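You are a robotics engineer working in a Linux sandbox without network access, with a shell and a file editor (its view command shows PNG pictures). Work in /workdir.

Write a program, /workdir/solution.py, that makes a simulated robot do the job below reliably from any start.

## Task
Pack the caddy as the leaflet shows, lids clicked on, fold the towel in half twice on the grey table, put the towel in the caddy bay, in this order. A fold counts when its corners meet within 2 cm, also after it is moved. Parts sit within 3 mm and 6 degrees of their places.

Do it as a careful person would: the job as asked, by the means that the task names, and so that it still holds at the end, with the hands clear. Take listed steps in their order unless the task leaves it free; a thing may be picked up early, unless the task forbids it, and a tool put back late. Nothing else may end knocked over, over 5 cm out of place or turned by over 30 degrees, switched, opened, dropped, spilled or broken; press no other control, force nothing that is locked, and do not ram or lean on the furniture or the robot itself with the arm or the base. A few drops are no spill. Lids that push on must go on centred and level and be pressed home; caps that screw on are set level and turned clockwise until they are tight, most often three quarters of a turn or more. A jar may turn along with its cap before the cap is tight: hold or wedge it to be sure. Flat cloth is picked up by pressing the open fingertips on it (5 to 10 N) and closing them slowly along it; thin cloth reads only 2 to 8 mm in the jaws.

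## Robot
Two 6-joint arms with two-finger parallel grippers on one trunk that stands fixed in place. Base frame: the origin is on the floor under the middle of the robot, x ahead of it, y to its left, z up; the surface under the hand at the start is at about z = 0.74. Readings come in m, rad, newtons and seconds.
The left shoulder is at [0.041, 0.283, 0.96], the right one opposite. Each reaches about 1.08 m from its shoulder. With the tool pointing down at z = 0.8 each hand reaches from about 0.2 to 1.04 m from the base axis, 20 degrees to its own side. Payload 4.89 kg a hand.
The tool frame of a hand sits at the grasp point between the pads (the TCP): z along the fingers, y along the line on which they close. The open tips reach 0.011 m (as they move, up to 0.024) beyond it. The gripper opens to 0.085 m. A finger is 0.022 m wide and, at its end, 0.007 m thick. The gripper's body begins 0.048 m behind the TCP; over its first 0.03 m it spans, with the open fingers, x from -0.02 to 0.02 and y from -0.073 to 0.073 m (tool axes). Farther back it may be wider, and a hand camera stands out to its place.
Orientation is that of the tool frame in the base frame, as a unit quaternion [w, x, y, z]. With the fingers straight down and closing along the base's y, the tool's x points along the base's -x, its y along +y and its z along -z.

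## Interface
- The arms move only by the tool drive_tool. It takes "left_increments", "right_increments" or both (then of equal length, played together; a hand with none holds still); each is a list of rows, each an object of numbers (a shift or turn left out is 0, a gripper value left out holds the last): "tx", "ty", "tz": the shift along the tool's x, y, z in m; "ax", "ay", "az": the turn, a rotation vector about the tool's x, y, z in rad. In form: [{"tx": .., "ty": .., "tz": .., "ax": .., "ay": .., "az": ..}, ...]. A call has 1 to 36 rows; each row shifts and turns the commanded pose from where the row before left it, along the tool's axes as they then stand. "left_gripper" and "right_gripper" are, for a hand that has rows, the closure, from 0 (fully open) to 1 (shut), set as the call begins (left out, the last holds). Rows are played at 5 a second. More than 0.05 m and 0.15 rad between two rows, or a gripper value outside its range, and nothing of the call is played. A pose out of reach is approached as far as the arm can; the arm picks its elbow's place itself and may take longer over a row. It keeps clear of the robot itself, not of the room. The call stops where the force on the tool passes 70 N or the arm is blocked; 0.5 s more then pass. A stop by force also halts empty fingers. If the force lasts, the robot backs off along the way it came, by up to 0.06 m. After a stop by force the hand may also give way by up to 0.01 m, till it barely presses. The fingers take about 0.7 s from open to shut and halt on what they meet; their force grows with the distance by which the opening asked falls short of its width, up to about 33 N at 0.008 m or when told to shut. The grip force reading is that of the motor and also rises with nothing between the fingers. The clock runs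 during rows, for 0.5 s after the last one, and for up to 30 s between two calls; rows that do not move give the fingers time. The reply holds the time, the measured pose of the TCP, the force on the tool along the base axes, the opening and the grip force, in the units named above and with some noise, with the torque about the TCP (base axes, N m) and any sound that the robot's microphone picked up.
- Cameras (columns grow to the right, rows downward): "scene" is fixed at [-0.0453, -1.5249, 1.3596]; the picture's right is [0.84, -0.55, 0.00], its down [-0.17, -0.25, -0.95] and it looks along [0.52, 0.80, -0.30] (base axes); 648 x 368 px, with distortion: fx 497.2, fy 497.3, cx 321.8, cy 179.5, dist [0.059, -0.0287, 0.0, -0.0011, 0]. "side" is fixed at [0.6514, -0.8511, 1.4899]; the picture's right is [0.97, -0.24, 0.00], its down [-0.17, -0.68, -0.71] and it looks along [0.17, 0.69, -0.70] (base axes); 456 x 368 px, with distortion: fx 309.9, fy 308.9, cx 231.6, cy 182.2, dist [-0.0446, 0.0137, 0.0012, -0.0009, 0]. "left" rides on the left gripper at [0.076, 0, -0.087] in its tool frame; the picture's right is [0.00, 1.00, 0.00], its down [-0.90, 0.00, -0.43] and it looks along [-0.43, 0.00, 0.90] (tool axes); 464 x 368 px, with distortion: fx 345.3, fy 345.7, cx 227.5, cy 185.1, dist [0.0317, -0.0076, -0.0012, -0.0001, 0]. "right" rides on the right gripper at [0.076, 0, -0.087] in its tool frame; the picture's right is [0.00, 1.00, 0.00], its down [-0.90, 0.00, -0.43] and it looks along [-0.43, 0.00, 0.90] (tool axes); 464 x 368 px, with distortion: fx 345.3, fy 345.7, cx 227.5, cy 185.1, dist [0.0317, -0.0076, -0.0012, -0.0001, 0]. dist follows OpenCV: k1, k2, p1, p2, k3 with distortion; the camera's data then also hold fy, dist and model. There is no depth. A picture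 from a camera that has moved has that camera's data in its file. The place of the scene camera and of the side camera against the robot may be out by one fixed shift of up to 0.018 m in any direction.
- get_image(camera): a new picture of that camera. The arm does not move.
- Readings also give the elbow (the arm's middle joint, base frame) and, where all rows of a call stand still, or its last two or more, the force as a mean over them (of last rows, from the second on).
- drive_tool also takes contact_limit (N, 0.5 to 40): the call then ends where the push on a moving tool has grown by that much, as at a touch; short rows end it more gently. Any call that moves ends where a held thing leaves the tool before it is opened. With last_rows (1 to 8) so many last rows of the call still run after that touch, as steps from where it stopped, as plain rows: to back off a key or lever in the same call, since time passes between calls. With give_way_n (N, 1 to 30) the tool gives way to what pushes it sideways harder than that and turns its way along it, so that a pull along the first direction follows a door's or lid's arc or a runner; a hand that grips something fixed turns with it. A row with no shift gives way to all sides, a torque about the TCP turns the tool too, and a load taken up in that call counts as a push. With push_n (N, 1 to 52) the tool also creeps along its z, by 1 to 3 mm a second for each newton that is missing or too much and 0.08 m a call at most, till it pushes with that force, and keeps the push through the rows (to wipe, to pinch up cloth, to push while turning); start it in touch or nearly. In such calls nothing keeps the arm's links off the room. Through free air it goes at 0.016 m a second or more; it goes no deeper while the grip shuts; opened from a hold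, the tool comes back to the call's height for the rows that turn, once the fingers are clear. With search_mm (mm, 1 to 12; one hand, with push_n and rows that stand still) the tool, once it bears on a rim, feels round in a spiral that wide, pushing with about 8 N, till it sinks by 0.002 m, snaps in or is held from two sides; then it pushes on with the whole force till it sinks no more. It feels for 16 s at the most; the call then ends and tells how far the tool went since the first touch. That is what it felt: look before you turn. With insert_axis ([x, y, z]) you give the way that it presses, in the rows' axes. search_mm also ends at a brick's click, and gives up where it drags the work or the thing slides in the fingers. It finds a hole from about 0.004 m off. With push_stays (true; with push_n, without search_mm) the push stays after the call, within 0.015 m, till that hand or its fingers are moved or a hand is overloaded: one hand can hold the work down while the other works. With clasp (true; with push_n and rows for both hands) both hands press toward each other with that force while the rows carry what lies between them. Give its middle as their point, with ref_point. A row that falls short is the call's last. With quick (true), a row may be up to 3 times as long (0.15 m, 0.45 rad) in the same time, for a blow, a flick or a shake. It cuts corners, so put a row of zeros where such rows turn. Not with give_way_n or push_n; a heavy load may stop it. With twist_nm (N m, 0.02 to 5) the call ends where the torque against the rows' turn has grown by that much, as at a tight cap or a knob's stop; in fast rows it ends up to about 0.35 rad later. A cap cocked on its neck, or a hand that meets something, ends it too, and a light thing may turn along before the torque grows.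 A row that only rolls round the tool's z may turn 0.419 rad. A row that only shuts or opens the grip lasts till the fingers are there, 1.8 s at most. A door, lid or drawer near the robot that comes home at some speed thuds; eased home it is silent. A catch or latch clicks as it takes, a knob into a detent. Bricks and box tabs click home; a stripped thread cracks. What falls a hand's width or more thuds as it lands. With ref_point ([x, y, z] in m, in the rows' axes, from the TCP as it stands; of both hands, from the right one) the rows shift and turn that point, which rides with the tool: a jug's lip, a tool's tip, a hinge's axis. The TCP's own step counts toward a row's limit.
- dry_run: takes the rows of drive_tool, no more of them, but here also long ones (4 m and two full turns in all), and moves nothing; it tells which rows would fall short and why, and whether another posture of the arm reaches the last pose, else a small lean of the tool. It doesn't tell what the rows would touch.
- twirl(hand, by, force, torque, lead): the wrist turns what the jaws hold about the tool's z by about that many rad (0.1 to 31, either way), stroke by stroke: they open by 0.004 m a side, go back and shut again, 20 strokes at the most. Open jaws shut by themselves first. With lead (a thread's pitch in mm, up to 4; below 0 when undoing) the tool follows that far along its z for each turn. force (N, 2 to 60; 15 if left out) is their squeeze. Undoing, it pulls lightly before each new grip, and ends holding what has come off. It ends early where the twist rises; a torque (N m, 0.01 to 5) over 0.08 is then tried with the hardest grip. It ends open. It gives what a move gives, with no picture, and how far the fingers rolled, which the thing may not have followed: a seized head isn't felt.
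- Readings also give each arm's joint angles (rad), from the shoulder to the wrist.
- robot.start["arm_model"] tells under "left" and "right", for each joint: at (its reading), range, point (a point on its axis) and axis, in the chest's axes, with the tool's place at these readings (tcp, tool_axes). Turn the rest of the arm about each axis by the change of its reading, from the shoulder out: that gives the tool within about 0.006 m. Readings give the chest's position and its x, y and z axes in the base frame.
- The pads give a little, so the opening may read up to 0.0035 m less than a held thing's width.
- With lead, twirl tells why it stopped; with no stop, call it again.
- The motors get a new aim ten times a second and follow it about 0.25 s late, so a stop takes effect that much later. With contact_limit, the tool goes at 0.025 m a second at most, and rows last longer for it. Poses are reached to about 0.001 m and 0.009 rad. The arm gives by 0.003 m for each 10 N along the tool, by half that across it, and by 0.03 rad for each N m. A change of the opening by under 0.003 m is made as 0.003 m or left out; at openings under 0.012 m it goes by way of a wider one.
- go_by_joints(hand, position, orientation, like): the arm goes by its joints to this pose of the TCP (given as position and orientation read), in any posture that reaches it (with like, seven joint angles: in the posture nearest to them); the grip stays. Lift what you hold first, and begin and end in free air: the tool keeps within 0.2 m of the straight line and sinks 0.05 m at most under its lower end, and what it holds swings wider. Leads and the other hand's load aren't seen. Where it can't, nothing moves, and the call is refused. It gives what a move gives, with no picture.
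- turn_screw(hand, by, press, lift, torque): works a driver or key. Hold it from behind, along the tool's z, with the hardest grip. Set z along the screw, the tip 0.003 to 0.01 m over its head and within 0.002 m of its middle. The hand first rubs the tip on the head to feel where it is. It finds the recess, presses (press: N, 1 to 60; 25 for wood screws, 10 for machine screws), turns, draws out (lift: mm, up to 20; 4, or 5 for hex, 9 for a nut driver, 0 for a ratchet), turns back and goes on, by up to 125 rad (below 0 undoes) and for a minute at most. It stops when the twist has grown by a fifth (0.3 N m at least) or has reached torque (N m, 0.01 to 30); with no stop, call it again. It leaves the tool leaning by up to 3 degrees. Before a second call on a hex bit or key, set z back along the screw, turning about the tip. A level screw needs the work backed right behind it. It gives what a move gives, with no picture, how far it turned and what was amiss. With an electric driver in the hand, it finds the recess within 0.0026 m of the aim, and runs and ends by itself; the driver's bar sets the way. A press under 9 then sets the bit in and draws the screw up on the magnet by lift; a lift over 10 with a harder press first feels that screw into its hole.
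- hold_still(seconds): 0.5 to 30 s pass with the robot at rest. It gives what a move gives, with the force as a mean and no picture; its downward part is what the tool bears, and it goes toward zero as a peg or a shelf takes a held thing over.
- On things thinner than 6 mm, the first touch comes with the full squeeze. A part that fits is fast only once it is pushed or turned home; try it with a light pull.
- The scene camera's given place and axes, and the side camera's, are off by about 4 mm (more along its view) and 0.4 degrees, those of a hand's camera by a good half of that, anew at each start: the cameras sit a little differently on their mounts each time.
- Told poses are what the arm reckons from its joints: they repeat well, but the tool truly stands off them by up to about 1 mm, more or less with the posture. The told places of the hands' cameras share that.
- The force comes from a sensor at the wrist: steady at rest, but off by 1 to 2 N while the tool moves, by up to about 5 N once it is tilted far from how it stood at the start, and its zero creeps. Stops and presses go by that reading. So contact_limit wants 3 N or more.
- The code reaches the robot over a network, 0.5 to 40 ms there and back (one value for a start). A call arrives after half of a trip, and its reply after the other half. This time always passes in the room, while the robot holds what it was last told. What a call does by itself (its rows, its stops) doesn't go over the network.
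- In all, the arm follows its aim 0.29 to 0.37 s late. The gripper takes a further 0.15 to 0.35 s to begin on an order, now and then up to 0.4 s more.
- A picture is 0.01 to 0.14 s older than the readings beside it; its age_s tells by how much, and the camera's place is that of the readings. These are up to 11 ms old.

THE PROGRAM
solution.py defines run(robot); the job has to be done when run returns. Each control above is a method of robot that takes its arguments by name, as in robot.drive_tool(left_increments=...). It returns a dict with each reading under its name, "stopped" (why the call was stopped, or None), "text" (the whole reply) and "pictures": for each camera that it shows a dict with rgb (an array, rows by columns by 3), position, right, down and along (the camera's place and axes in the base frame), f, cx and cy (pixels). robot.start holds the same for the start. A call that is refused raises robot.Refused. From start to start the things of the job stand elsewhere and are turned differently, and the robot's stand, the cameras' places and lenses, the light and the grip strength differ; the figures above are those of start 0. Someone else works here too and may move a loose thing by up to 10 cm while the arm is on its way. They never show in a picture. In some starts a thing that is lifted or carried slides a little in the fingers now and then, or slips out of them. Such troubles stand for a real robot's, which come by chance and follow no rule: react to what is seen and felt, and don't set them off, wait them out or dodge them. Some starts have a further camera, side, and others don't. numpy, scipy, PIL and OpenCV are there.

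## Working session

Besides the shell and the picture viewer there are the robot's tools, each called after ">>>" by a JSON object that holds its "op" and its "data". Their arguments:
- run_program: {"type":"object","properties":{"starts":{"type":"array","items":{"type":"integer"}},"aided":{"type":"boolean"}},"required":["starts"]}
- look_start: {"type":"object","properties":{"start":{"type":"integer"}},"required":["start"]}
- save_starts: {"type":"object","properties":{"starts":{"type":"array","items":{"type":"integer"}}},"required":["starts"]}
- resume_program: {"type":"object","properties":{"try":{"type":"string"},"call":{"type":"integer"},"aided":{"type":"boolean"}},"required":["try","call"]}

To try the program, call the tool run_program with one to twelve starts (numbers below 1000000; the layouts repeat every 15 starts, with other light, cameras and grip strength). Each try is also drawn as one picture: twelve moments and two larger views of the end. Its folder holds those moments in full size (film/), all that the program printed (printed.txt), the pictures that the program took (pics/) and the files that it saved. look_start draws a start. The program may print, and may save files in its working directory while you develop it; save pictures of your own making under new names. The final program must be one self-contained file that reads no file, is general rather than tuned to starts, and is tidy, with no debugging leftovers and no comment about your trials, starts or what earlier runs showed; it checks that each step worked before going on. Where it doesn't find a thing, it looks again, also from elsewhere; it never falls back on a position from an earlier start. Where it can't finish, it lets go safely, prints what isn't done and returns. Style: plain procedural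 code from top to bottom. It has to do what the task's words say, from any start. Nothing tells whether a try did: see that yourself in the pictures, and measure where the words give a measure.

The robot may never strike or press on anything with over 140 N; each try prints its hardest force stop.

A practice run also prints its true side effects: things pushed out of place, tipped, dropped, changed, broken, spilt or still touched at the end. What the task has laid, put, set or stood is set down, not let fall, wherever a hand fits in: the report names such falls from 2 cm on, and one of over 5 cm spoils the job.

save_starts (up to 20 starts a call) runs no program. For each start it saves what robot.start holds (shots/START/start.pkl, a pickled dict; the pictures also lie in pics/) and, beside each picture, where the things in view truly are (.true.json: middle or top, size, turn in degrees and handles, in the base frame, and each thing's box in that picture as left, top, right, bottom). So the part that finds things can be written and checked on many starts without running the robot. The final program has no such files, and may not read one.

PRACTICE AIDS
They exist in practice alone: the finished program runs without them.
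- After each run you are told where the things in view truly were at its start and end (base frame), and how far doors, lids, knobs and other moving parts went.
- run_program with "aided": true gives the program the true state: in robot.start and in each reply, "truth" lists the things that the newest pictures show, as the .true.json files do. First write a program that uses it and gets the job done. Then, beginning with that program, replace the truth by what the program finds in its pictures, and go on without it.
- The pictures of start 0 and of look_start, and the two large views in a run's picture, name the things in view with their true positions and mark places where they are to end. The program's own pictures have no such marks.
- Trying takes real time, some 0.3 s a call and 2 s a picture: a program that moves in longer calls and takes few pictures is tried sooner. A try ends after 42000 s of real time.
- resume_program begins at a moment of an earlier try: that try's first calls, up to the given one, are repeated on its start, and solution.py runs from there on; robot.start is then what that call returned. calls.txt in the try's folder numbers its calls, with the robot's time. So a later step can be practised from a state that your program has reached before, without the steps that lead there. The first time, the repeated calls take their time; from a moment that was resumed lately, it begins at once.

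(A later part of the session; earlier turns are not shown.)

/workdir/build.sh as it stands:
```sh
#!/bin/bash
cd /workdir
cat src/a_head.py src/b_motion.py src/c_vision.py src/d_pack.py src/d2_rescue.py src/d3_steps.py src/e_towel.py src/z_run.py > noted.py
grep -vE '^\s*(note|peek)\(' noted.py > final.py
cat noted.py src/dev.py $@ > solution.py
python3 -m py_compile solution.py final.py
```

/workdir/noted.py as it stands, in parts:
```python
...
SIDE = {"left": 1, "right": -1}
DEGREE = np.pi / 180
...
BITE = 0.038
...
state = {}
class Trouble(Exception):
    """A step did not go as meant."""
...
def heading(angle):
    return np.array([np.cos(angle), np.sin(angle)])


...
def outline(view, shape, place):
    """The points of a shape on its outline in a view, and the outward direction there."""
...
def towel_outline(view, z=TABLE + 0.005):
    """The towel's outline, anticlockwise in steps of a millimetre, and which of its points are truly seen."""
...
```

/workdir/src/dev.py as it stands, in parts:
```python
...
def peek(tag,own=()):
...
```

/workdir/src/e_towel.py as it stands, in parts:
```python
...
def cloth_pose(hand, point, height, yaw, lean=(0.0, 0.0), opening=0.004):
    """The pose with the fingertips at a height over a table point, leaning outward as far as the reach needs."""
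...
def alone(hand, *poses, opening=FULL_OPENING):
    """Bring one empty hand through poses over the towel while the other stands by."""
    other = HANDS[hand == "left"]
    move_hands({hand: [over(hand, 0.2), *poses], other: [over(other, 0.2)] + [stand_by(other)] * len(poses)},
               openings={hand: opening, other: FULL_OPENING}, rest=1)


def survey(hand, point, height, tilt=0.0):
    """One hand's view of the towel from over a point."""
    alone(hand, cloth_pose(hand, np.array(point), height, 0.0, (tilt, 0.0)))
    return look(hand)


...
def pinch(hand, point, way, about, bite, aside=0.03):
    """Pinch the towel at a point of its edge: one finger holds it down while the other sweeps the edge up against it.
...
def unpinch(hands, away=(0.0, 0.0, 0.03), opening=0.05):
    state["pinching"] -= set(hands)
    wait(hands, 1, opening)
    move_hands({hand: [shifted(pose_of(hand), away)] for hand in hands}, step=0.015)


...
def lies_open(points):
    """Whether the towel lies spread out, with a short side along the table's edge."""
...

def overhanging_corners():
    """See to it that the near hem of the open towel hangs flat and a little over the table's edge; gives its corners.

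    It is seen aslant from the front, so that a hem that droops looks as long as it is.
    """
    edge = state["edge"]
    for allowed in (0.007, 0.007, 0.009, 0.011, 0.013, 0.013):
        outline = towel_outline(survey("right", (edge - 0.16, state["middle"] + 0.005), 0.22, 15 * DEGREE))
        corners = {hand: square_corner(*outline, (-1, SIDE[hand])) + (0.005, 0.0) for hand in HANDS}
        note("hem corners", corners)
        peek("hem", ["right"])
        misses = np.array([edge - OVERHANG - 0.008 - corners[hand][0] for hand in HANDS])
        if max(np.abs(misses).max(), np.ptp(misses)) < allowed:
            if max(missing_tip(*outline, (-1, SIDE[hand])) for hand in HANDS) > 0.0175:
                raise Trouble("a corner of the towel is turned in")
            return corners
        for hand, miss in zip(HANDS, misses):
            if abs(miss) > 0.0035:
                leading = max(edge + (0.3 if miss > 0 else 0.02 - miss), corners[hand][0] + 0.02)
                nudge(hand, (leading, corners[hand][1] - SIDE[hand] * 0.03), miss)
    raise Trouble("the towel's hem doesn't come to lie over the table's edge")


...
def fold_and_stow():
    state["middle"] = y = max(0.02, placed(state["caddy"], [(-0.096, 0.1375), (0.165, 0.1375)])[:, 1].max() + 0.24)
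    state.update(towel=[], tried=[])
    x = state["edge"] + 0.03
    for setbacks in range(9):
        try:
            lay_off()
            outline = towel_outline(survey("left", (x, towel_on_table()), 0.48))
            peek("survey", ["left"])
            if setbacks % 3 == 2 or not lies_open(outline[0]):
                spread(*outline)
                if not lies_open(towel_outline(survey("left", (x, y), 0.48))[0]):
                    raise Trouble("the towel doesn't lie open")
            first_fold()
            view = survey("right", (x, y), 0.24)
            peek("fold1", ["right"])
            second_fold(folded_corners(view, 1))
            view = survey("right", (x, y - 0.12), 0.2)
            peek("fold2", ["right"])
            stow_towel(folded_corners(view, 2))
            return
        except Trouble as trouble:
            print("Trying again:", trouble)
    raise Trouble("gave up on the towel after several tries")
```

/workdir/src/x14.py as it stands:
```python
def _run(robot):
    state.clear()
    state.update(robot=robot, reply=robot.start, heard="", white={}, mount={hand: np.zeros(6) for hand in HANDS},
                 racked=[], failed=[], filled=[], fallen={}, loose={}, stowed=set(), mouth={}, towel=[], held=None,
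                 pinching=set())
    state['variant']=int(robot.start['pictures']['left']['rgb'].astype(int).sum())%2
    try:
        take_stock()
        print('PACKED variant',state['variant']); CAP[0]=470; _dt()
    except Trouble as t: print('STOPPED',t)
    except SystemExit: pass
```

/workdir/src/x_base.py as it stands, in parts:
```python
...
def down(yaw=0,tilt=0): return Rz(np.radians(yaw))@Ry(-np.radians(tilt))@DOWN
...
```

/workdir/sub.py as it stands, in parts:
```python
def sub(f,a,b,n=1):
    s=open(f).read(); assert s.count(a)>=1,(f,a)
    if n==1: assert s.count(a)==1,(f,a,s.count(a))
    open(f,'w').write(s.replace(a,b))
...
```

```bash
cd /workdir && cat src/a_head.py; cat mont.py sub.py; ls runs/035_start16 | head -80
```

```text
"""Pack the training caddy, fold the towel in half twice and lay it in the caddy's bay.

Lengths are in metres and angles in radians.
A place is (x, y, heading) on the table.
A pose of a hand is (x, y, z, lean x, lean y, yaw): the tool points down, is turned by the yaw
and is then swung by the lean, a level vector that points where the fingertips swing to.
A lie is a 4 x 4 matrix that takes a thing's own frame, about its middle and with z up, to the base frame.
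"""
from contextlib import suppress
from itertools import product

import cv2
import numpy as np
from scipy.ndimage import maximum_filter1d, minimum_filter1d, uniform_filter1d
from scipy.optimize import least_squares
from scipy.sparse import coo_matrix
from scipy.sparse.csgraph import dijkstra
from scipy.spatial import ConvexHull, cKDTree
from scipy.spatial.transform import Rotation

TABLE = 0.74
HANDS = ("left", "right")
SIDE = {"left": 1, "right": -1}
DEGREE = np.pi / 180

# The arms and grippers.
PAN_AXIS = {"left": np.array([0.06, 0.42, 0.96]), "right": np.array([0.06, -0.42, 0.96])}
INWARD = {"left": -0.134, "right": 0.134}
ARM, WRIST, TOOL = 0.817, 0.1, 0.242
FULL_OPENING = 0.085
POINTING_DOWN = np.diag([-1.0, 1.0, -1.0])
UPSIDE_DOWN = np.diag([1.0, -1.0, -1.0, 1.0])

# The caddy, from the middle of its bay: x toward the bottle row, y to the left.
CADDY_FLOOR = TABLE + 0.004
ROW_X, ROW_TOP, PITCH = 0.1286, TABLE + 0.06, 0.068
POCKET = (-0.0253, -0.1635)
BAY_TOP = TABLE + 0.04
RACK_TOP = TABLE + 0.022

# The parts.
DIVIDER_HEIGHT, DIVIDER_GRIP = 0.076, 0.024
BOTTLE_HEIGHT, BOTTLE_WIDTH, NECK = 0.14, 0.056, 0.041
LID_WIDTH, LID_HEIGHT, SPOUT_TOP = 0.047, 0.017, 0.034
LID_SEAT = CADDY_FLOOR + BOTTLE_HEIGHT - 0.012
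WATCH_LENGTH, WATCH_WIDTH, WATCH_HEIGHT, DISPLAY_X = 0.064, 0.049, 0.02, 0.0103
COLOURS = ("red", "yellow", "green", "orange")
TOWEL_LENGTH, TOWEL_WIDTH, LAYER = 0.414, 0.274, 0.005
DIAGONAL = np.hypot(TOWEL_LENGTH, TOWEL_WIDTH)
WATCH, DIVIDER = ("stopwatch", "black"), ("divider", "grey")
BOTTLES, LIDS = ([(kind, colour) for colour in COLOURS] for kind in ("bottle", "lid"))

# The grip on the towel's faces where its hem overhangs the table.
LEVEL = 68 * DEGREE
ROLLS = {"left": -np.pi / 2, "right": np.pi / 2}
OVERHANG, HEM_DEPTH, HEM_INSET, AJAR = 0.019, 0.026, 0.034, 0.028
BITE = 0.038

# The room that the parts take: half sides, rounding and height.
SIZES = {"bottle": (0.0, 0.0, 0.028, BOTTLE_HEIGHT), "lid": (0.0, 0.0, 0.024, SPOUT_TOP),
         "stopwatch": (0.014, 0.006, 0.018, WATCH_HEIGHT)}
MIDDLE = {"bottle": BOTTLE_HEIGHT / 2, "lid": LID_HEIGHT / 2, "stopwatch": WATCH_HEIGHT / 2}

# Hue (degrees), its tolerance, and the least and most saturation.
PAINT = {"red": (358, 8, 0.58, 1.0), "orange": (16, 9, 0.62, 1.0), "yellow": (45, 13, 0.6, 1.0),
         "green": (128, 30, 0.4, 1.0), "blue": (210, 22, 0.27, 1.0), "pink": (343, 20, 0.2, 0.8),
         "brown": (31, 12, 0.35, 0.8)}

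state = {}


class Trouble(Exception):
    """A step did not go as meant."""


def name_of(thing):
    return " ".join(thing[::-1])


# ---------------------------------------------------------------- geometry

def heading(angle):
    return np.array([np.cos(angle), np.sin(angle)])


def bearing(vector):
    return np.arctan2(vector[1], vector[0])


def wrapped(angle, period=2 * np.pi):
    return (angle + period / 2) % period - period / 2


def length(vector):
    return np.linalg.norm(vector, axis=-1)


def unit(vector):
    return vector / np.maximum(length(vector), 1e-12)[..., None]


def placed(place, points):
    """Points of a thing's own frame in the base frame; heights stay as they are."""
    points = np.array(points, float)
    c, s = heading(place[2])
    points[..., :2] = points[..., :2] @ np.array([[c, s], [-s, c]]) + place[:2]
    return points


def relative(place, points):
    """Table points of the base frame in a thing's own frame."""
    return placed((0.0, 0.0, -place[2]), np.asarray(points)[..., :2] - place[:2])


def pose_at(point, yaw=0.0, tilt=0.0):
    """The pose with the TCP at a point and the fingertips swung away from the hand's camera."""
    return np.array([*point, *(tilt * heading(yaw)), yaw], float)


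def swing(lean):
    return Rotation.from_rotvec(lean @ [[0.0, -1.0, 0.0], [1.0, 0.0, 0.0]]).as_matrix()


def tool_axes(pose):
    return swing(pose[..., 3:5]) @ Rotation.from_rotvec(pose[..., 5:] * [0.0, 0.0, 1.0]).as_matrix() @ POINTING_DOWN


def pose_from(position, axes):
    lean = unit(axes[:2, 2]) * np.arctan2(length(axes[:2, 2]), -axes[2, 2])
    return np.array([*position, *lean, bearing(-(swing(lean).T @ axes)[:, 0])])


def lie_of(turns, middles):
    lies = np.zeros((*np.shape(middles)[:-1], 4, 4))
    lies[..., :3, :3], lies[..., :3, 3], lies[..., 3, 3] = turns, middles, 1.0
    return lies


def lying_points(lie, points):
    return points @ lie[:3, :3].T + lie[:3, 3]


def corners_of(kind):
    """The corners of a thing's convex hull in its own frame."""
    if kind == "divider":
        half = [(0.0315, -0.038), (0.0315, 0.018), (0.0157, 0.038)]
        return np.array([(side * x, y, z) for x, z in half for side in (-1, 1) for y in (-0.0015, 0.0015)])
    if kind == "stopwatch":
        half = [(0.0315, 0.013), (0.027, 0.02), (0.008, 0.024), (-0.027, 0.017), (-0.0315, 0.011)]
        return np.array([(x, side * y, z) for x, y in half for side in (-1, 1) for z in (-0.009, 0.009)])
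    profile = {"bottle": [(0.028, -0.068), (0.028, 0.042), (NECK / 2, 0.07)],
               "lid": [(LID_WIDTH / 2, -0.008), (LID_WIDTH / 2, 0.008)]}[kind]
    return np.array([(*(radius * heading(k * np.pi / 8)), z) for radius, z in profile for k in range(16)])


def shifted(pose, shift):
    return pose + np.array([*shift, 0.0, 0.0, 0.0])


def raised(pose, by):
    return shifted(pose, (0.0, 0.0, by))


def at_height(pose, z):
    return raised(pose, z - pose[2])


def backed(pose, by):
    return shifted(pose, -by * tool_axes(pose)[:, 2])


def tip_reach(opening):
    """How far the fingertips stand beyond the TCP."""
    return np.sqrt(0.057 ** 2 - (opening / 2 - 0.005) ** 2) - 0.0325


def tips_at(point, yaw, tilt, opening):
    """The pose that has the middle between the fingertips at a point."""
    return backed(pose_at(point, yaw, tilt), tip_reach(opening))


def outward_yaw(hand, point):
    """The heading of the upright plane in which an arm reaches out to a point."""
    offset = point[:2] - PAN_AXIS[hand][:2]
    return bearing(offset) - np.arcsin(INWARD[hand] / length(offset))


def wrist_joints(hand, pose):
    """The middles of the three wrist joints, from the hand back to the forearm."""
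    along = tool_axes(pose)[:, 2]
    last = pose[:3] - TOOL * along
    across = np.array([*heading(outward_yaw(hand, last) + np.pi / 2), 0.0])
    middle = last - WRIST * unit(np.cross(along, across))
    return np.array([last, middle, middle - INWARD[hand] * across])


def spare_reach(hand, pose):
    """How much of the arm's length is left over at a pose; below zero it can't be reached."""
    last, middle, first = wrist_joints(hand, pose)
    twist = max(np.arccos(np.clip(tool_axes(pose)[:, 0] @ unit(middle - last), -1, 1)),
                abs(pose[5] - outward_yaw(hand, last)))
    if twist > 165 * DEGREE:
        return -1.0
    return ARM - length(first - PAN_AXIS[hand])


def within_reach(hand, pose, spare=0.012):
    """The pose, drawn toward the shoulder as far as the arm needs it."""
    inward = -unit(pose[:2] - PAN_AXIS[hand][:2])
    for _ in range(150):
        if not -1.0 < spare_reach(hand, pose) < spare:
            break
        pose = shifted(pose, (*(0.003 * inward), 0.0))
    return pose


import sys, cv2, numpy as np
def mont(ims, out, cols=3, scale=1.0, labels=None):
    ims=[cv2.imread(i) if isinstance(i,str) else i for i in ims]
    ims=[cv2.resize(i,None,fx=scale,fy=scale,interpolation=cv2.INTER_CUBIC if scale>1 else cv2.INTER_AREA) for i in ims]
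    ims=[cv2.cvtColor(i,cv2.COLOR_GRAY2BGR) if i.ndim==2 else i for i in ims]
    h=max(i.shape[0] for i in ims); w=max(i.shape[1] for i in ims)
    rows=(len(ims)+cols-1)//cols
    M=np.zeros((rows*h,cols*w,3),np.uint8)
    for k,i in enumerate(ims):
        i=i.copy()
        if labels: cv2.putText(i,str(labels[k]),(4,14),cv2.FONT_HERSHEY_SIMPLEX,0.5,(0,255,255),1,cv2.LINE_AA)
        M[k//cols*h:k//cols*h+i.shape[0],k%cols*w:k%cols*w+i.shape[1]]=i
    cv2.imwrite(out,M)
if __name__=='__main__':
    f=sys.argv[4:]
    mont(f,sys.argv[1],int(sys.argv[2]),float(sys.argv[3]),[ '/'.join(x.split('/')[-3::2]) for x in f])
def sub(f,a,b,n=1):
    s=open(f).read(); assert s.count(a)>=1,(f,a)
    if n==1: assert s.count(a)==1,(f,a,s.count(a))
    open(f,'w').write(s.replace(a,b))
def between(f,a,b,new):
    s=open(f).read(); i=s.index(a); j=s.index(b,i+1) if b else len(s); open(f,'w').write(s[:i]+new+s[j:])
A,B,C,P,R,S,T,Z=['src/%s.py'%n for n in('a_head','b_motion','c_vision','d_pack','d2_rescue','d3_steps','e_towel','z_run')]
003_right_view_from.pkl
005_right_calibrate.pkl
007_right_calibrate.pkl
009_right_calibrate.pkl
011_right_calibrate.pkl
013_right_calibrate.pkl
015_right_view_from.pkl
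017_right_view_from.pkl
019_right_view_from.pkl
022_right_towel_on_table.pkl
023_left_towel_on_table.pkl
025_left_survey.pkl
026_left_survey.png
028_left_edge_near.pkl
036_right_pinched.png
041_right_trail.pkl
042_scene_trailed.png
044_right_edge_near.pkl
052_scene_pinched.png
055_scene_hang2.png
057_scene_draped.png
062_right_lay_triangle.pkl
067_left_edge_near.pkl
075_right_pinched.png
080_right_trail.pkl
081_scene_trailed.png
083_right_edge_near.pkl
091_scene_pinched.png
094_scene_hang2.png
096_scene_draped.png
101_right_lay_triangle.pkl
103_right_edge_near.pkl
111_scene_pinched.png
114_scene_hang2.png
116_scene_draped.png
120_left_survey.pkl
122_right_survey.pkl
123_right_hem.png
131_right_survey.pkl
132_right_hem.png
134_scene_under.png
139_left_clasped.png
140_right_clasped.png
141_scene_clasped.png
144_scene_hang2.png
146_scene_draped.png
148_left_first_fold.pkl
149_right_first_fold.pkl
150_scene_back.png
152_scene_over.png
154_scene_opened.png
157_right_survey.pkl
158_right_fold1.png
161_scene_under.png
166_left_clasped.png
167_scene_clasped.png
169_right_edge_near.pkl
178_scene_pinched.png
181_scene_over.png
185_right_farletgo.png
187_scene_opened.png
190_right_survey.pkl
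191_right_fold2.png
193_left_under.png
198_right_clasped.png
199_left_clasped.png
202_left_inbay.png
206_right_view_from.pkl
207_right_end.png
calls.txt
film
film.png
log.txt
pics
printed.txt
solution.py
```

```bash
cd /workdir && for s in 121 123 124 18 19 33 34 4 8; do echo "== $s"; grep -A14 "PEEK turned" runs/038_start$s/log.txt | grep -E "PEEK (turned|pinched|hem)|pressed|holding" | cut -c1-220; grep -B3 "PEEK turned" runs/038_start$s/log.txt >/dev/null; grep "PEEK hem" runs/038_start$s/log.txt | head -1 | cut -c1-120; done; ls runs/038_start123 | sed -n 20,60p
```

```text
== 121
[ 156.2 c102] PEEK turned [[983, 150, 4], [976, -111, 25], [586, -118, -22], [586, 147, -23]] d [262, 480, 398, 393, 470, 265] open 0.9500 top 44 tips []
[ 163.8 c107] pressed 0.0074 [-0.1  0.8  3.1]
[ 171.5 c113] PEEK pinched [[956, 122, 5], [976, -110, 24], [586, -118, -21], [583, 149, -18]] d [234, 442, 375, 393, 473, 267] open 0.9500 top 44 tips [[954, 121, 5]]
[ 171.5 c113] holding [('left', array(0.0051), array([2.4, 1.3, 5.4]))]
[ 179.2 c118] PEEK hem [[979, 144, 3], [976, -110, 23], [586, -118, -21], [583, 149, -18]] d [255, 473, 397, 393, 472, 267] open 0.9600 top 44 tips []
[ 199.6 c127] PEEK hem [[984, 142, 3], [981, -106, 18], [582, -117, -14], [581, 151, -13]] d [248, 479, 403, 400, 476, 268] open 0.9600 top 45 tips []
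[ 212.1 c136] holding [('left', array(0.0031), array([-1.2,  4.3,  5.1])), ('right', array(0.0027), array([-0.1, -3. ,  0.5]))]
[ 215.1 c137] holding [('left', array(0.0027), array([ 0. ,  0.1, -0.6])), ('right', array(0.0027), array([ 0.1, -0.7, -0.1]))]
[ 129.4 c85] PEEK hem [[575, 162, -7], [577, -116, -11], [983, -92, 11], [984, 141, 16]] d [278, 481, 410, 407, 482, 233
== 123
[ 149.8 c101] PEEK turned [[983, 153, 4], [974, -107, 9], [582, -111, -18], [581, 154, -19]] d [260, 481, 403, 393, 473, 265] open 0.9300 top 39 tips []
[ 157.4 c106] pressed 0.0061 [-1.2  0.   1.2]
[ 163.9 c112] PEEK pinched [[955, 126, 6], [973, -106, 8], [581, -111, -18], [580, 156, -15]] d [233, 443, 377, 393, 473, 267] open 0.9200 top 39 tips [[954, 126, 4]]
[ 163.9 c112] holding [('left', array(0.0036), array([0.5, 3.4, 5.4]))]
[ 171.6 c117] PEEK hem [[979, 146, 3], [973, -106, 8], [581, -111, -18], [581, 156, -15]] d [252, 474, 399, 393, 472, 267] open 0.9300 top 39 tips []
[ 191.6 c126] PEEK hem [[984, 145, 3], [974, -107, 8], [580, -110, -18], [581, 158, -11]] d [252, 478, 403, 395, 474, 268] open 0.9300 top 38 tips []
[ 203.3 c132] PEEK hem [[984, 145, 3], [975, -107, 8], [580, -110, -17], [580, 158, -11]] d [252, 478, 404, 396, 476, 268] open 0.9400 top 38 tips []
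[ 124.0 c84] PEEK hem [[577, 165, -6], [572, -109, -5], [974, -101, 14], [983, 137, 17]] d [274, 478, 408, 403, 480, 238
== 124
[ 153.0 c101] PEEK turned [[978, 153, 18], [970, -108, 11], [581, -119, -16], [584, 150, -23]] d [261, 482, 396, 390, 466, 269] open 0.9100 top 39 tips []
[ 160.2 c106] pressed 0.0071 [0.5 0.  2.6]
[ 167.2 c112] PEEK pinched [[955, 127, 12], [969, -109, 11], [581, -119, -16], [583, 150, -21]] d [236, 449, 374, 389, 466, 269] open 0.9000 top 39 tips [[954, 125, 5]]
[ 167.2 c112] holding [('left', array(0.0032), array([1.3, 3.4, 6.4]))]
[ 174.8 c117] PEEK hem [[977, 146, 7], [969, -109, 11], [581, -119, -16], [583, 150, -22]] d [255, 477, 395, 389, 466, 269] open 0.9100 top 38 tips []
[ 194.6 c126] PEEK hem [[983, 143, 7], [971, -109, 11], [579, -116, -14], [582, 153, -14]] d [252, 480, 402, 393, 470, 269] open 0.9200 top 39 tips []
[ 206.6 c135] holding [('left', array(0.0032), array([-1.7,  0.3,  1.5])), ('right', array(0.0032), array([ 1.6, -0.5, -2.4]))]
[ 209.4 c136] holding [('left', array(0.0027), array([ 1.1,  0. , -0.6])), ('right', array(0.0027), array([ 0.3, -0.6, -1.1]))]
[ 127.2 c84] PEEK hem [[576, 157, -12], [574, -117, 1], [965, -104, 15], [982, 139, 15]] d [274, 469, 407, 391, 482, 244
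== 18
[ 150.8 c102] PEEK turned [[984, 154, 4], [975, -107, 7], [581, -111, -16], [583, 154, -20]] d [261, 483, 402, 395, 472, 265] open 0.9400 top 38 tips []
[ 158.2 c107] pressed 0.0062 [ 0.5 -0.5  2.4]
[ 166.0 c113] PEEK pinched [[953, 125, 6], [975, -107, 6], [581, -111, -16], [583, 154, -20]] d [233, 441, 372, 395, 472, 265] open 0.9200 top 38 tips [[952, 126, 4]]
[ 166.0 c113] holding [('left', array(0.0036), array([2.5, 1.4, 5.5]))]
[ 173.7 c118] PEEK hem [[975, 147, 4], [975, -107, 6], [581, -111, -16], [583, 154, -20]] d [254, 471, 393, 395, 472, 265] open 0.9300 top 38 tips []
[ 193.6 c127] PEEK hem [[981, 145, 4], [976, -107, 7], [580, -110, -16], [582, 156, -15]] d [252, 476, 400, 397, 474, 266] open 0.9400 top 38 tips []
[ 213.6 c136] PEEK hem [[983, 144, 4], [977, -107, 6], [580, -110, -14], [582, 157, -12]] d [251, 477, 402, 398, 475, 267] open 0.9400 top 38 tips []
[ 125.1 c85] PEEK hem [[576, 160, -7], [573, -113, 2], [980, -99, 15], [982, 138, 19]] d [273, 480, 407, 407, 480, 237] 
== 19
[ 157.4 c101] PEEK turned [[974, 150, 25], [969, -117, 3], [582, -123, -14], [584, 146, -22]] d [268, 479, 393, 387, 467, 269] open 0.9200 top 39 tips []
[ 164.8 c106] pressed 0.0073 [-0.1  0.2  2.2]
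[ 171.4 c112] PEEK pinched [[948, 126, 22], [969, -116, 3], [582, -123, -14], [581, 146, -18]] d [244, 444, 370, 387, 469, 269] open 0.9100 top 39 tips [[948, 118, 4]]
[ 171.4 c112] holding [('left', array(0.0032), array([0. , 2.1, 4.7]))]
[ 179.1 c117] PEEK hem [[978, 144, 12], [969, -116, 3], [582, -123, -14], [581, 146, -18]] d [260, 478, 398, 387, 469, 269] open 0.9200 top 39 tips []
[ 199.2 c126] PEEK hem [[983, 141, 13], [973, -115, 3], [581, -121, -13], [582, 149, -12]] d [256, 481, 402, 392, 472, 270] open 0.9300 top 38 tips []
[ 211.4 c135] holding [('right', array(0.0028), array([ 0.2,  0.3, -0.9])), ('left', array(0.0032), array([-1.3, -1.2,  1.1]))]
[ 214.5 c136] holding [('right', array(0.0024), array([ 0. , -0.2, -0.2])), ('left', array(0.0028), array([ 0.4, -0.4, -0.5]))]
[ 131.4 c84] PEEK hem [[576, 155, -8], [577, -119, 6], [972, -88, 7], [983, 140, 15]] d [274, 465, 408, 396, 482, 228] o
== 33
[ 150.4 c102] PEEK turned [[974, 156, 5], [975, -109, 18], [585, -113, -23], [583, 154, -16]] d [265, 474, 392, 392, 473, 267] open 0.9300 top 39 tips []
[ 157.8 c107] pressed 0.0066 [-0.5 -0.4  2.2]
[ 163.7 c113] PEEK pinched [[947, 128, 10], [976, -109, 17], [585, -113, -23], [583, 154, -16]] d [239, 436, 366, 393, 474, 267] open 0.9100 top 39 tips [[945, 130, 5]]
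[ 163.7 c113] holding [('left', array(0.0041), array([1.2, 2.1, 6. ]))]
[ 171.2 c118] PEEK hem [[969, 151, 7], [976, -109, 17], [585, -113, -23], [583, 154, -16]] d [260, 467, 387, 393, 474, 267] open 0.9200 top 39 tips []
[ 190.8 c127] PEEK hem [[973, 151, 7], [982, -105, 13], [581, -117, -14], [583, 152, -16]] d [256, 475, 391, 402, 475, 269] open 0.9300 top 39 tips []
[ 203.0 c136] holding [('left', array(0.0032), array([-0.7, -2.5, -0.7])), ('right', array(0.0032), array([ 2.6,  2.8, -0.3]))]
[ 206.1 c137] holding [('left', array(0.0029), array([-1.1,  0.2, -0.1])), ('right', array(0.0032), array([-0.3,  0.6,  0.4]))]
[ 124.0 c85] PEEK hem [[575, 164, -13], [576, -113, -7], [976, -97, 22], [963, 143, 15]] d [277, 480, 390, 401, 465, 240
== 34
[ 153.6 c101] PEEK turned [[980, 151, 14], [969, -114, 17], [582, -120, -14], [581, 147, -21]] d [265, 482, 401, 388, 469, 267] open 0.9200 top 41 tips []
[ 161.0 c106] pressed 0.0069 [ 0.7 -0.8  2.9]
[ 167.6 c112] PEEK pinched [[954, 122, 11], [968, -112, 13], [581, -118, -14], [579, 149, -14]] d [234, 444, 377, 388, 469, 267] open 0.9000 top 40 tips [[954, 119, 4]]
[ 167.6 c112] holding [('left', array(0.004), array([-0.2,  0.9,  5.5]))]
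[ 175.9 c117] PEEK hem [[981, 145, 7], [968, -112, 13], [581, -118, -14], [579, 149, -14]] d [257, 479, 403, 388, 469, 267] open 0.9200 top 40 tips []
[ 188.0 c126] holding [('left', array(0.0029), array([-0.3, -2.8,  4. ])), ('right', array(0.0032), array([ 0.8, -2.5,  1.1]))]
[ 191.0 c127] holding [('left', array(0.0029), array([ 1.1, -0.7, -0.6])), ('right', array(0.0029), array([ 0.1,  0.3, -0.7]))]
[ 195.0 c128] holding [('left', array(0.0029), array([ 0.6, -1.3,  0.1])), ('right', array(0.0029), array([-0.8,  1.1,  0.8]))]
[ 128.0 c84] PEEK hem [[576, 163, -5], [575, -113, 0], [975, -99, 14], [985, 143, 15]] d [276, 478, 410, 400, 484, 242] 
== 4
[ 166.5 c107] PEEK turned [[971, 147, 22], [961, -104, 3], [583, -123, -9], [584, 144, -23]] d [252, 474, 390, 379, 452, 267] open 0.8900 top 42 tips []
[ 174.3 c112] pressed 0.0066 [ 0.1 -0.6  2.1]
[ 182.2 c118] PEEK pinched [[949, 120, 20], [962, -102, 3], [583, -123, -9], [584, 144, -23]] d [223, 440, 368, 380, 452, 267] open 0.8800 top 42 tips [[948, 115, 4]]
[ 182.2 c118] holding [('left', array(0.0036), array([1.8, 2.2, 6.1]))]
[ 190.3 c123] PEEK hem [[973, 137, 11], [962, -103, 3], [583, -123, -9], [584, 144, -23]] d [240, 469, 391, 380, 452, 267] open 0.8900 top 42 tips []
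[ 202.9 c129] PEEK hem [[978, 135, 11], [962, -103, 3], [583, -123, -9], [581, 146, -19]] d [239, 472, 398, 380, 456, 269] open 0.8900 top 42 tips []
[ 215.7 c138] holding [('left', array(0.0028), array([-0.8,  3.3, -1.1])), ('right', array(0.0031), array([2. , 0. , 2.7]))]
[ 218.7 c139] holding [('left', array(0.0028), array([ 0.1, -0.7, -0.7])), ('right', array(0.0028), array([ 0. , -0.2, -0.6]))]
[ 130.0 c84] PEEK hem [[576, 161, -5], [584, -115, 7], [968, -100, 25], [966, 140, 29]] d [276, 472, 392, 385, 460, 240]
== 8
[ 165.3 c109] PEEK turned [[976, 153, 23], [976, -110, 18], [580, -116, -17], [587, 156, -20]] d [263, 480, 391, 398, 473, 272] open 0.9200 top 37 tips []
[ 172.6 c114] pressed 0.0070 [0.  0.2 1.4]
[ 179.0 c120] PEEK pinched [[952, 123, 13], [976, -109, 18], [580, -116, -17], [587, 156, -19]] d [233, 443, 368, 398, 472, 272] open 0.9100 top 37 tips [[952, 119, 5]]
[ 179.0 c120] holding [('left', array(0.0044), array([-0.8,  1.3,  5.5]))]
[ 186.6 c125] PEEK hem [[979, 141, 8], [976, -109, 17], [580, -116, -17], [587, 156, -20]] d [250, 475, 393, 398, 472, 272] open 0.9200 top 37 tips []
[ 206.1 c134] PEEK hem [[983, 141, 9], [977, -109, 15], [579, -113, -14], [587, 158, -15]] d [250, 478, 397, 399, 474, 271] open 0.9300 top 37 tips []
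[ 218.1 c143] holding [('right', array(0.0027), array([ 0.5, -1. ,  0.2])), ('left', array(0.0027), array([ 2. ,  0.9, -5.9]))]
[ 220.9 c144] holding [('right', array(0.0027), array([-0.1,  0.2, -0.6])), ('left', array(0.0027), array([ 0.1,  0.4, -0.4]))]
[ 130.6 c86] PEEK hem [[574, 155, -6], [582, -120, 6], [967, -100, 29], [975, 141, 23]] d [275, 470, 402, 386, 472, 241]
055_scene_hang2.png
057_scene_draped.png
062_right_lay_triangle.pkl
064_right_edge_near.pkl
072_scene_pinched.png
075_scene_hang2.png
077_scene_draped.png
081_left_survey.pkl
083_right_survey.pkl
084_right_hem.png
086_scene_under.png
091_left_clasped.png
092_right_clasped.png
093_scene_clasped.png
096_scene_hang2.png
098_scene_draped.png
101_scene_turned.png
103_left_edge_near.pkl
112_scene_pinched.png
116_right_survey.pkl
117_right_hem.png
125_right_survey.pkl
126_right_hem.png
131_right_survey.pkl
132_right_hem.png
134_scene_under.png
139_left_clasped.png
140_right_clasped.png
141_scene_clasped.png
144_scene_hang2.png
146_scene_draped.png
148_left_first_fold.pkl
149_right_first_fold.pkl
150_scene_back.png
152_scene_over.png
154_scene_opened.png
157_right_survey.pkl
158_right_fold1.png
161_scene_under.png
166_left_clasped.png
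167_scene_clasped.png
```

```bash
cd /workdir && grep -B8 -A3 "fell short" runs/038_start31/log.txt runs/038_start128/log.txt runs/035_start23/log.txt | cut -c1-330; sed -n '/^def towel_outline/,$p' src/c_vision.py
```

```text
runs/038_start31/log.txt-[ 131.1 c87] pressed 0.0034 [-1.1  0.   3. ]
runs/038_start31/log.txt-[ 135.9 c92] PEEK pinched [[677, 189, 3], [855, 316, 33], [920, 1, 3], [908, -49, 3]] d [221, 307, 332, 323, 370, 51] open 0.4800 top 45 tips [[856, 311, 20], [677, 189, 2]]
runs/038_start31/log.txt-[ 135.9 c92] holding [('right', array(0.0032), array([-2. , -0.2,  6.5])), ('left', array(0.0023), array([ 0.4, -0.6,  0.2]))]
runs/038_start31/log.txt-[ 137.1 c93] holding [('right', array(0.0032), array([0.5, 1. , 0.1])), ('left', array(0.0023), array([ 0.4, -0.3,  0.5]))]
runs/038_start31/log.txt-[ 141.7 c94] holding [('right', array(0.0032), array([-1.2,  1.3,  0.2])), ('left', array(0.0023), array([ 0.4, -0.4,  0.3]))]
runs/038_start31/log.txt-[ 141.7 c95] PEEK hang2 [[517, -87, 289], [516, 125, 299], [482, 154, -93], [494, -113, -112]] d [212, 453, 402, 395, 475, 268] open 0.1000 top 300 tips [[516, 125, 286], [517, -87, 289]]
runs/038_start31/log.txt-[ 145.7 c96] holding [('right', array(0.0023), array([-2. , -0.4, -0.5])), ('left', array(0.0023), array([-16.9,   0.8,  65.7]))]
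runs/038_start31/log.txt-[ 145.7 c97] PEEK draped [[961, -87, 16], [950, 126, 65], [584, 165, 2], [573, -113, -8]] d [219, 454, 390, 373, 452, 278] open 0.8400 top 65 tips [[951, 125, 52], [961, -87, 15]]
runs/038_start31/log.txt:[ 149.9 c99] Trying again: the left hand fell short of its goal
runs/038_start31/log.txt-[ 160.5 c106] PEEK survey [[968, -100, 25], [946, 132, 50], [588, 166, 3], [573, -112, -5]] d [234, 464, 396, 363, 449, 279] open 0.8700 top 50 tips []
runs/038_start31/log.txt-[ 160.5 c106] near corners [0.5883 0.1657] [ 0.573 -0.11 ] 0.2761 area 0.9131
runs/038_start31/log.txt-[ 164.5 c108] hem corners {'left': array([0.5813, 0.1608]), 'right': array([ 0.567 , -0.1137])}
--
runs/038_start128/log.txt-[ 190.6 c117] holding [('left', array(0.0029), array([-0.5, -0.8,  0.1]))]
runs/038_start128/log.txt-[ 193.3 c120] PEEK trailed [[797, 92, 7], [789, 122, 41], [822, 401, 42], [734, 185, 35]] d [46, 312, 116, 281, 84, 233] open 0.2500 top 54 tips [[818, 401, 42]]
runs/038_start128/log.txt-[ 193.3 c120] trail length 0.3109 [0.8   0.091]
runs/038_start128/log.txt-[ 201.7 c125] close look [-3.9167  1.0833]
runs/038_start128/log.txt-[ 204.4 c127] pressed 0.0363 [-0.5  0.6  1.6]
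runs/038_start128/log.txt-[ 211.8 c133] PEEK pinched [[797, 91, 7], [789, 121, 40], [809, 407, 4], [735, 185, 37]] d [45, 316, 117, 289, 84, 236] open 0.2700 top 51 tips [[812, 119, 51]]
runs/038_start128/log.txt-[ 211.8 c133] holding [('left', array(0.), array([-0.3,  2.9, 25.5]))]
runs/038_start128/log.txt-[ 211.8 c133] Trying again: the towel isn't in the fingers
runs/038_start128/log.txt:[ 219.7 c136] Trying again: the left hand fell short of its goal
runs/038_start128/log.txt-[ 225.0 c143] PEEK survey [[797, 91, 7], [789, 121, 40], [809, 407, 4], [735, 185, 37]] d [45, 316, 117, 289, 84, 236] open 0.2700 top 51 tips []
runs/038_start128/log.txt-[ 225.0 c143] near corners [0.7807 0.399 ] [0.727  0.1413] 0.2632 area 0.2728
runs/038_start128/log.txt-[ 225.0 c143] heap corners [(array([0.8366, 0.0902]), 92, (0.15), (0.15)), (array([0.7229, 0.1414]), 99, (0.23), (0.23)), (array([0.8433, 0.4134]), 104, (0.32), (0.32)), (array([0.778, 0.395]), 70, (0.53), (0.53)), (array([0.795, 0.092]), 122, (0.67), (0.67)), (array([0.8587, 0.137 ]), 146, (1.16), (1.1
--
runs/035_start23/log.txt-[ 363.8 c232] holding [('left', array(0.0031), array([-0.6, -0.5, -0.4])), ('right', array(0.0041), array([1.6, 0.1, 0.2]))]
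runs/035_start23/log.txt-[ 368.4 c233] holding [('left', array(0.0031), array([-0.3, -0.7,  0.7])), ('right', array(0.0041), array([ 0.7,  0.1, -0.3]))]
runs/035_start23/log.txt-[ 368.4 c234] PEEK hang2 [[516, 129, 284], [514, -86, 289], [504, -134, -92], [503, 140, -102]] d [215, 459, 386, 384, 452, 274] open 0.1200 top 305 tips [[514, 127, 284], [515, -87, 288]]
runs/035_start23/log.txt-[ 372.4 c235] holding [('left', array(0.0031), array([-0.3, -0.3,  1.4])), ('right', array(0.0041), array([0.2, 0.4, 0.9]))]
runs/035_start23/log.txt-[ 372.4 c236] PEEK draped [[948, 129, 12], [962, -87, 15], [575, -129, -6], [573, 146, -13]] d [216, 454, 376, 390, 454, 275] open 0.9200 top 46 tips [[946, 127, 12], [963, -88, 14]]
runs/035_start23/log.txt-[ 379.4 c240] near corners [0.569  0.1427] [ 0.5733 -0.1237] 0.2664 area 0.9678
runs/035_start23/log.txt-[ 383.5 c242] hem corners {'left': array([0.56 , 0.147]), 'right': array([ 0.5647, -0.1303])}
runs/035_start23/log.txt-[ 383.5 c243] PEEK hem [[979, 146, 3], [976, -95, 19], [575, -128, -7], [573, 146, -14]] d [242, 488, 406, 403, 471, 274] open 0.9600 top 43 tips []
runs/035_start23/log.txt:[ 396.8 c247] Trying again: the right hand fell short of its goal
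runs/035_start23/log.txt:[ 403.2 c249] Trying again: the right hand fell short of its goal
runs/035_start23/log.txt-[ 409.2 c256] PEEK survey [[985, 143, 3], [975, -103, 22], [574, -125, -5], [575, 150, -5]] d [247, 491, 410, 403, 474, 275] open 0.9500 top 43 tips []
runs/035_start23/log.txt-[ 409.2 c256] near corners [0.571 0.147] [ 0.5713 -0.1207] 0.2677 area 0.9269
runs/035_start23/log.txt-[ 413.5 c258] hem corners {'left': array([0.567 , 0.1493]), 'right': array([ 0.565 , -0.1277])}
def towel_outline(view, z=TABLE + 0.005):
    """The towel's outline, anticlockwise in steps of a millimetre, and which of its points are truly seen."""
    grid, cloth, clear = towel_plan(view, 0.001, z)
    contours = cv2.findContours(cloth, cv2.RETR_EXTERNAL, cv2.CHAIN_APPROX_NONE)[0]
    contour = max(contours, key=cv2.contourArea, default=None)
    if contour is None or cv2.contourArea(contour) < 600:
        raise Trouble("can't see the towel")
    columns, rows = contour[:, 0].T
    points = uniform_filter1d(grid[rows, columns], 3, axis=0, mode="wrap")
    seen = cv2.erode(clear.astype(np.uint8), np.ones((7, 7), np.uint8))[rows, columns] > 0
    gone = np.concatenate([[0.0], np.cumsum(length(np.diff(points, axis=0)))])
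    index = np.searchsorted(gone, np.arange(0.0, gone[-1], 0.001))
    return points[index], seen[index]


def towel_corners(points, seen, span=40):
    """The outward corners of an outline: the tip, the two edges' ways from it, its angle and its crookedness."""
    before, after = np.roll(points, span // 2, 0) - points, np.roll(points, -(span // 2), 0) - points
    angles = (bearing(before.T) - bearing(after.T)) % (2 * np.pi)
    corners = []
    for k in np.flatnonzero((angles < 135 * DEGREE) & (angles <= minimum_filter1d(angles, span, mode="wrap"))):
        sides = [np.take(np.arange(len(points)), k + way * np.arange(6, span), mode="wrap") for way in (1, -1)]
        sides = [points[side[seen[side]]] for side in sides]
        if not seen[k] or min(map(len, sides)) < 12:
            continue
        lines = [np.linalg.svd(side - side.mean(0), full_matrices=False) for side in sides]
        ways = np.array([axes[0] * np.sign(axes[0] @ (side.mean(0) - points[k]))
                         for side, (_, _, axes) in zip(sides, lines)])
        normals = np.array([axes[1] for _, _, axes in lines])
        tip = np.linalg.lstsq(normals, [normal @ side.mean(0) for normal, side in zip(normals, sides)], rcond=None)[0]
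        corners.append({"tip": tip if length(tip - points[k]) < 0.006 else points[k], "ways": ways,
                        "angle": np.arccos(np.clip(ways[0] @ ways[1], -1, 1)), "index": k,
                        "crooked": max(spread[1] for _, spread, _ in lines) / np.sqrt(span)
                        + length(tip - points[k]) / 5})
    return corners


def square_corner(points, seen, way, reach=0.066):
    """Where two edges of an outline meet, toward a diagonal way; the tip itself may curl and isn't used."""
    offsets = np.abs(points - points[np.argmax(points @ way)])
    edges = [seen & (offsets[:, k] < 0.45 * reach) & (np.abs(offsets[:, 1 - k] / reach - 0.7) < 0.3) for k in (0, 1)]
    if not all(edge.any() for edge in edges):
        raise Trouble("a corner of the towel isn't square")
    return np.array([np.median(points[edge, k]) for k, edge in enumerate(edges)])


def missing_tip(points, seen, way):
    """How much is missing of an outline's corner, toward a diagonal way, because its tip is turned in."""
    corner = square_corner(points, seen, way)
    note("ear", way, ((corner - points[length(points - corner) < 0.06]) @ unit(np.array(way))).min())
    return ((corner - points[length(points - corner) < 0.06]) @ unit(np.array(way))).min()


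def ledge(view, z, corner, along, inward):
    """How far lower layers of the folded towel stand out under the top one, along an edge from its outline's corner."""
    light, cloth = np.log(cv2.GaussianBlur(view["grey"], (0, 0), 0.7) + 8), painted(view, "pink")
    depths, runs = np.arange(0.0, 0.04, 0.0005), np.arange(0.0, 0.038, 0.001)[:, None, None]
    widest = 0.0
    for slant in np.arange(-0.2, 0.21, 0.025):
        points = corner + (0.022 + runs) * along + (depths[:, None] + slant * runs) * inward
        profile, inside = (plan_view(view, image, points, z) for image in (light, cloth))
        lines = (np.abs(np.median(2 * profile[:, 3:-3] - profile[:, :-6] - profile[:, 6:], axis=0))
                 * inside[:, :-6].min(0))
        widest = max(widest, (depths[3:-3][lines > 0.04] - 0.0045).max(initial=0.0))
    return widest


def read_leaflet(view):
    """The colours of the four round bottle tops in the leaflet's plan, from the robot's left."""
    blue = painted(view, "blue") | (view["grey"] < 0.45 * np.percentile(view["grey"], 90))
    spots = []
    for colour in COLOURS:
        hue, tolerance = PAINT[colour][:2]
        h, s, _ = cv2.split(view["hsv"])
        for patch in blobs((np.abs(wrapped(h - hue, 360)) < tolerance + 2) & (s > 0.45) & (view["clear"] > 0), 50):
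            middle, radius = cv2.minEnclosingCircle(patch.astype(np.float32))
            ring = np.array(middle) + (1.2 * radius + 1) * heading(np.arange(24) * np.pi / 12).T
            if len(patch) > 0.55 * np.pi * radius ** 2 and sample(blue, ring).mean() > 0.5:
                spots.append((colour, np.array(middle), radius))
    for _, middle, radius in spots:
        row = [(on_level(view, pixel, TABLE)[1], colour) for colour, pixel, _ in spots
               if length(pixel - middle) < 9.5 * radius and abs(pixel[1] - middle[1]) < 1.5 * radius]
        if sorted(colour for _, colour in row) == sorted(COLOURS):
            return [colour for _, colour in sorted(row, reverse=True)]
    return None
```

```bash
cd /workdir
python3 - <<'E'
from sub import *
sub(T,'''def overhanging_corners():''','''def crease_corner(points, hand):
    """A pinch creases a corner toward its underside. The one that ends on top gets one, to lie down on the others."""
    way = heading(-SIDE[hand] * 135 * DEGREE)
    with suppress(Trouble):
        pinch(hand, points[np.argmin(points @ way)], way, -SIDE[hand] * 45 * DEGREE, BITE)
    unpinch([hand])
    peek("creased")


def overhanging_corners():''')
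sub(T,'''                if not lies_open(towel_outline(survey("left", (x, y), 0.48))[0]):
                    raise Trouble("the towel doesn't lie open")
''','''                outline = towel_outline(survey("left", (x, y), 0.48))
                peek("spread", ["left"])
                if not lies_open(outline[0]):
                    raise Trouble("the towel doesn't lie open")
            crease_corner(outline[0], "left")
            if state["variant"]:
                alone("right", cloth_pose("right", (0.85, y - 0.1), 0.2, 0.0))
                crease_corner(outline[0], "right")
''')
E
sed -i 's/CAP\[0\]=470/CAP[0]=400/; s/\.sum())%2/.sum())%3==0/' src/x14.py && ./build.sh src/x14.py && cat src/x14.py
```

```text
def _run(robot):
    state.clear()
    state.update(robot=robot, reply=robot.start, heard="", white={}, mount={hand: np.zeros(6) for hand in HANDS},
                 racked=[], failed=[], filled=[], fallen={}, loose={}, stowed=set(), mouth={}, towel=[], held=None,
                 pinching=set())
    state['variant']=int(robot.start['pictures']['left']['rgb'].astype(int).sum())%3==0
    try:
        take_stock()
        print('PACKED variant',state['variant']); CAP[0]=400; _dt()
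    except Trouble as t: print('STOPPED',t)
    except SystemExit: pass
```

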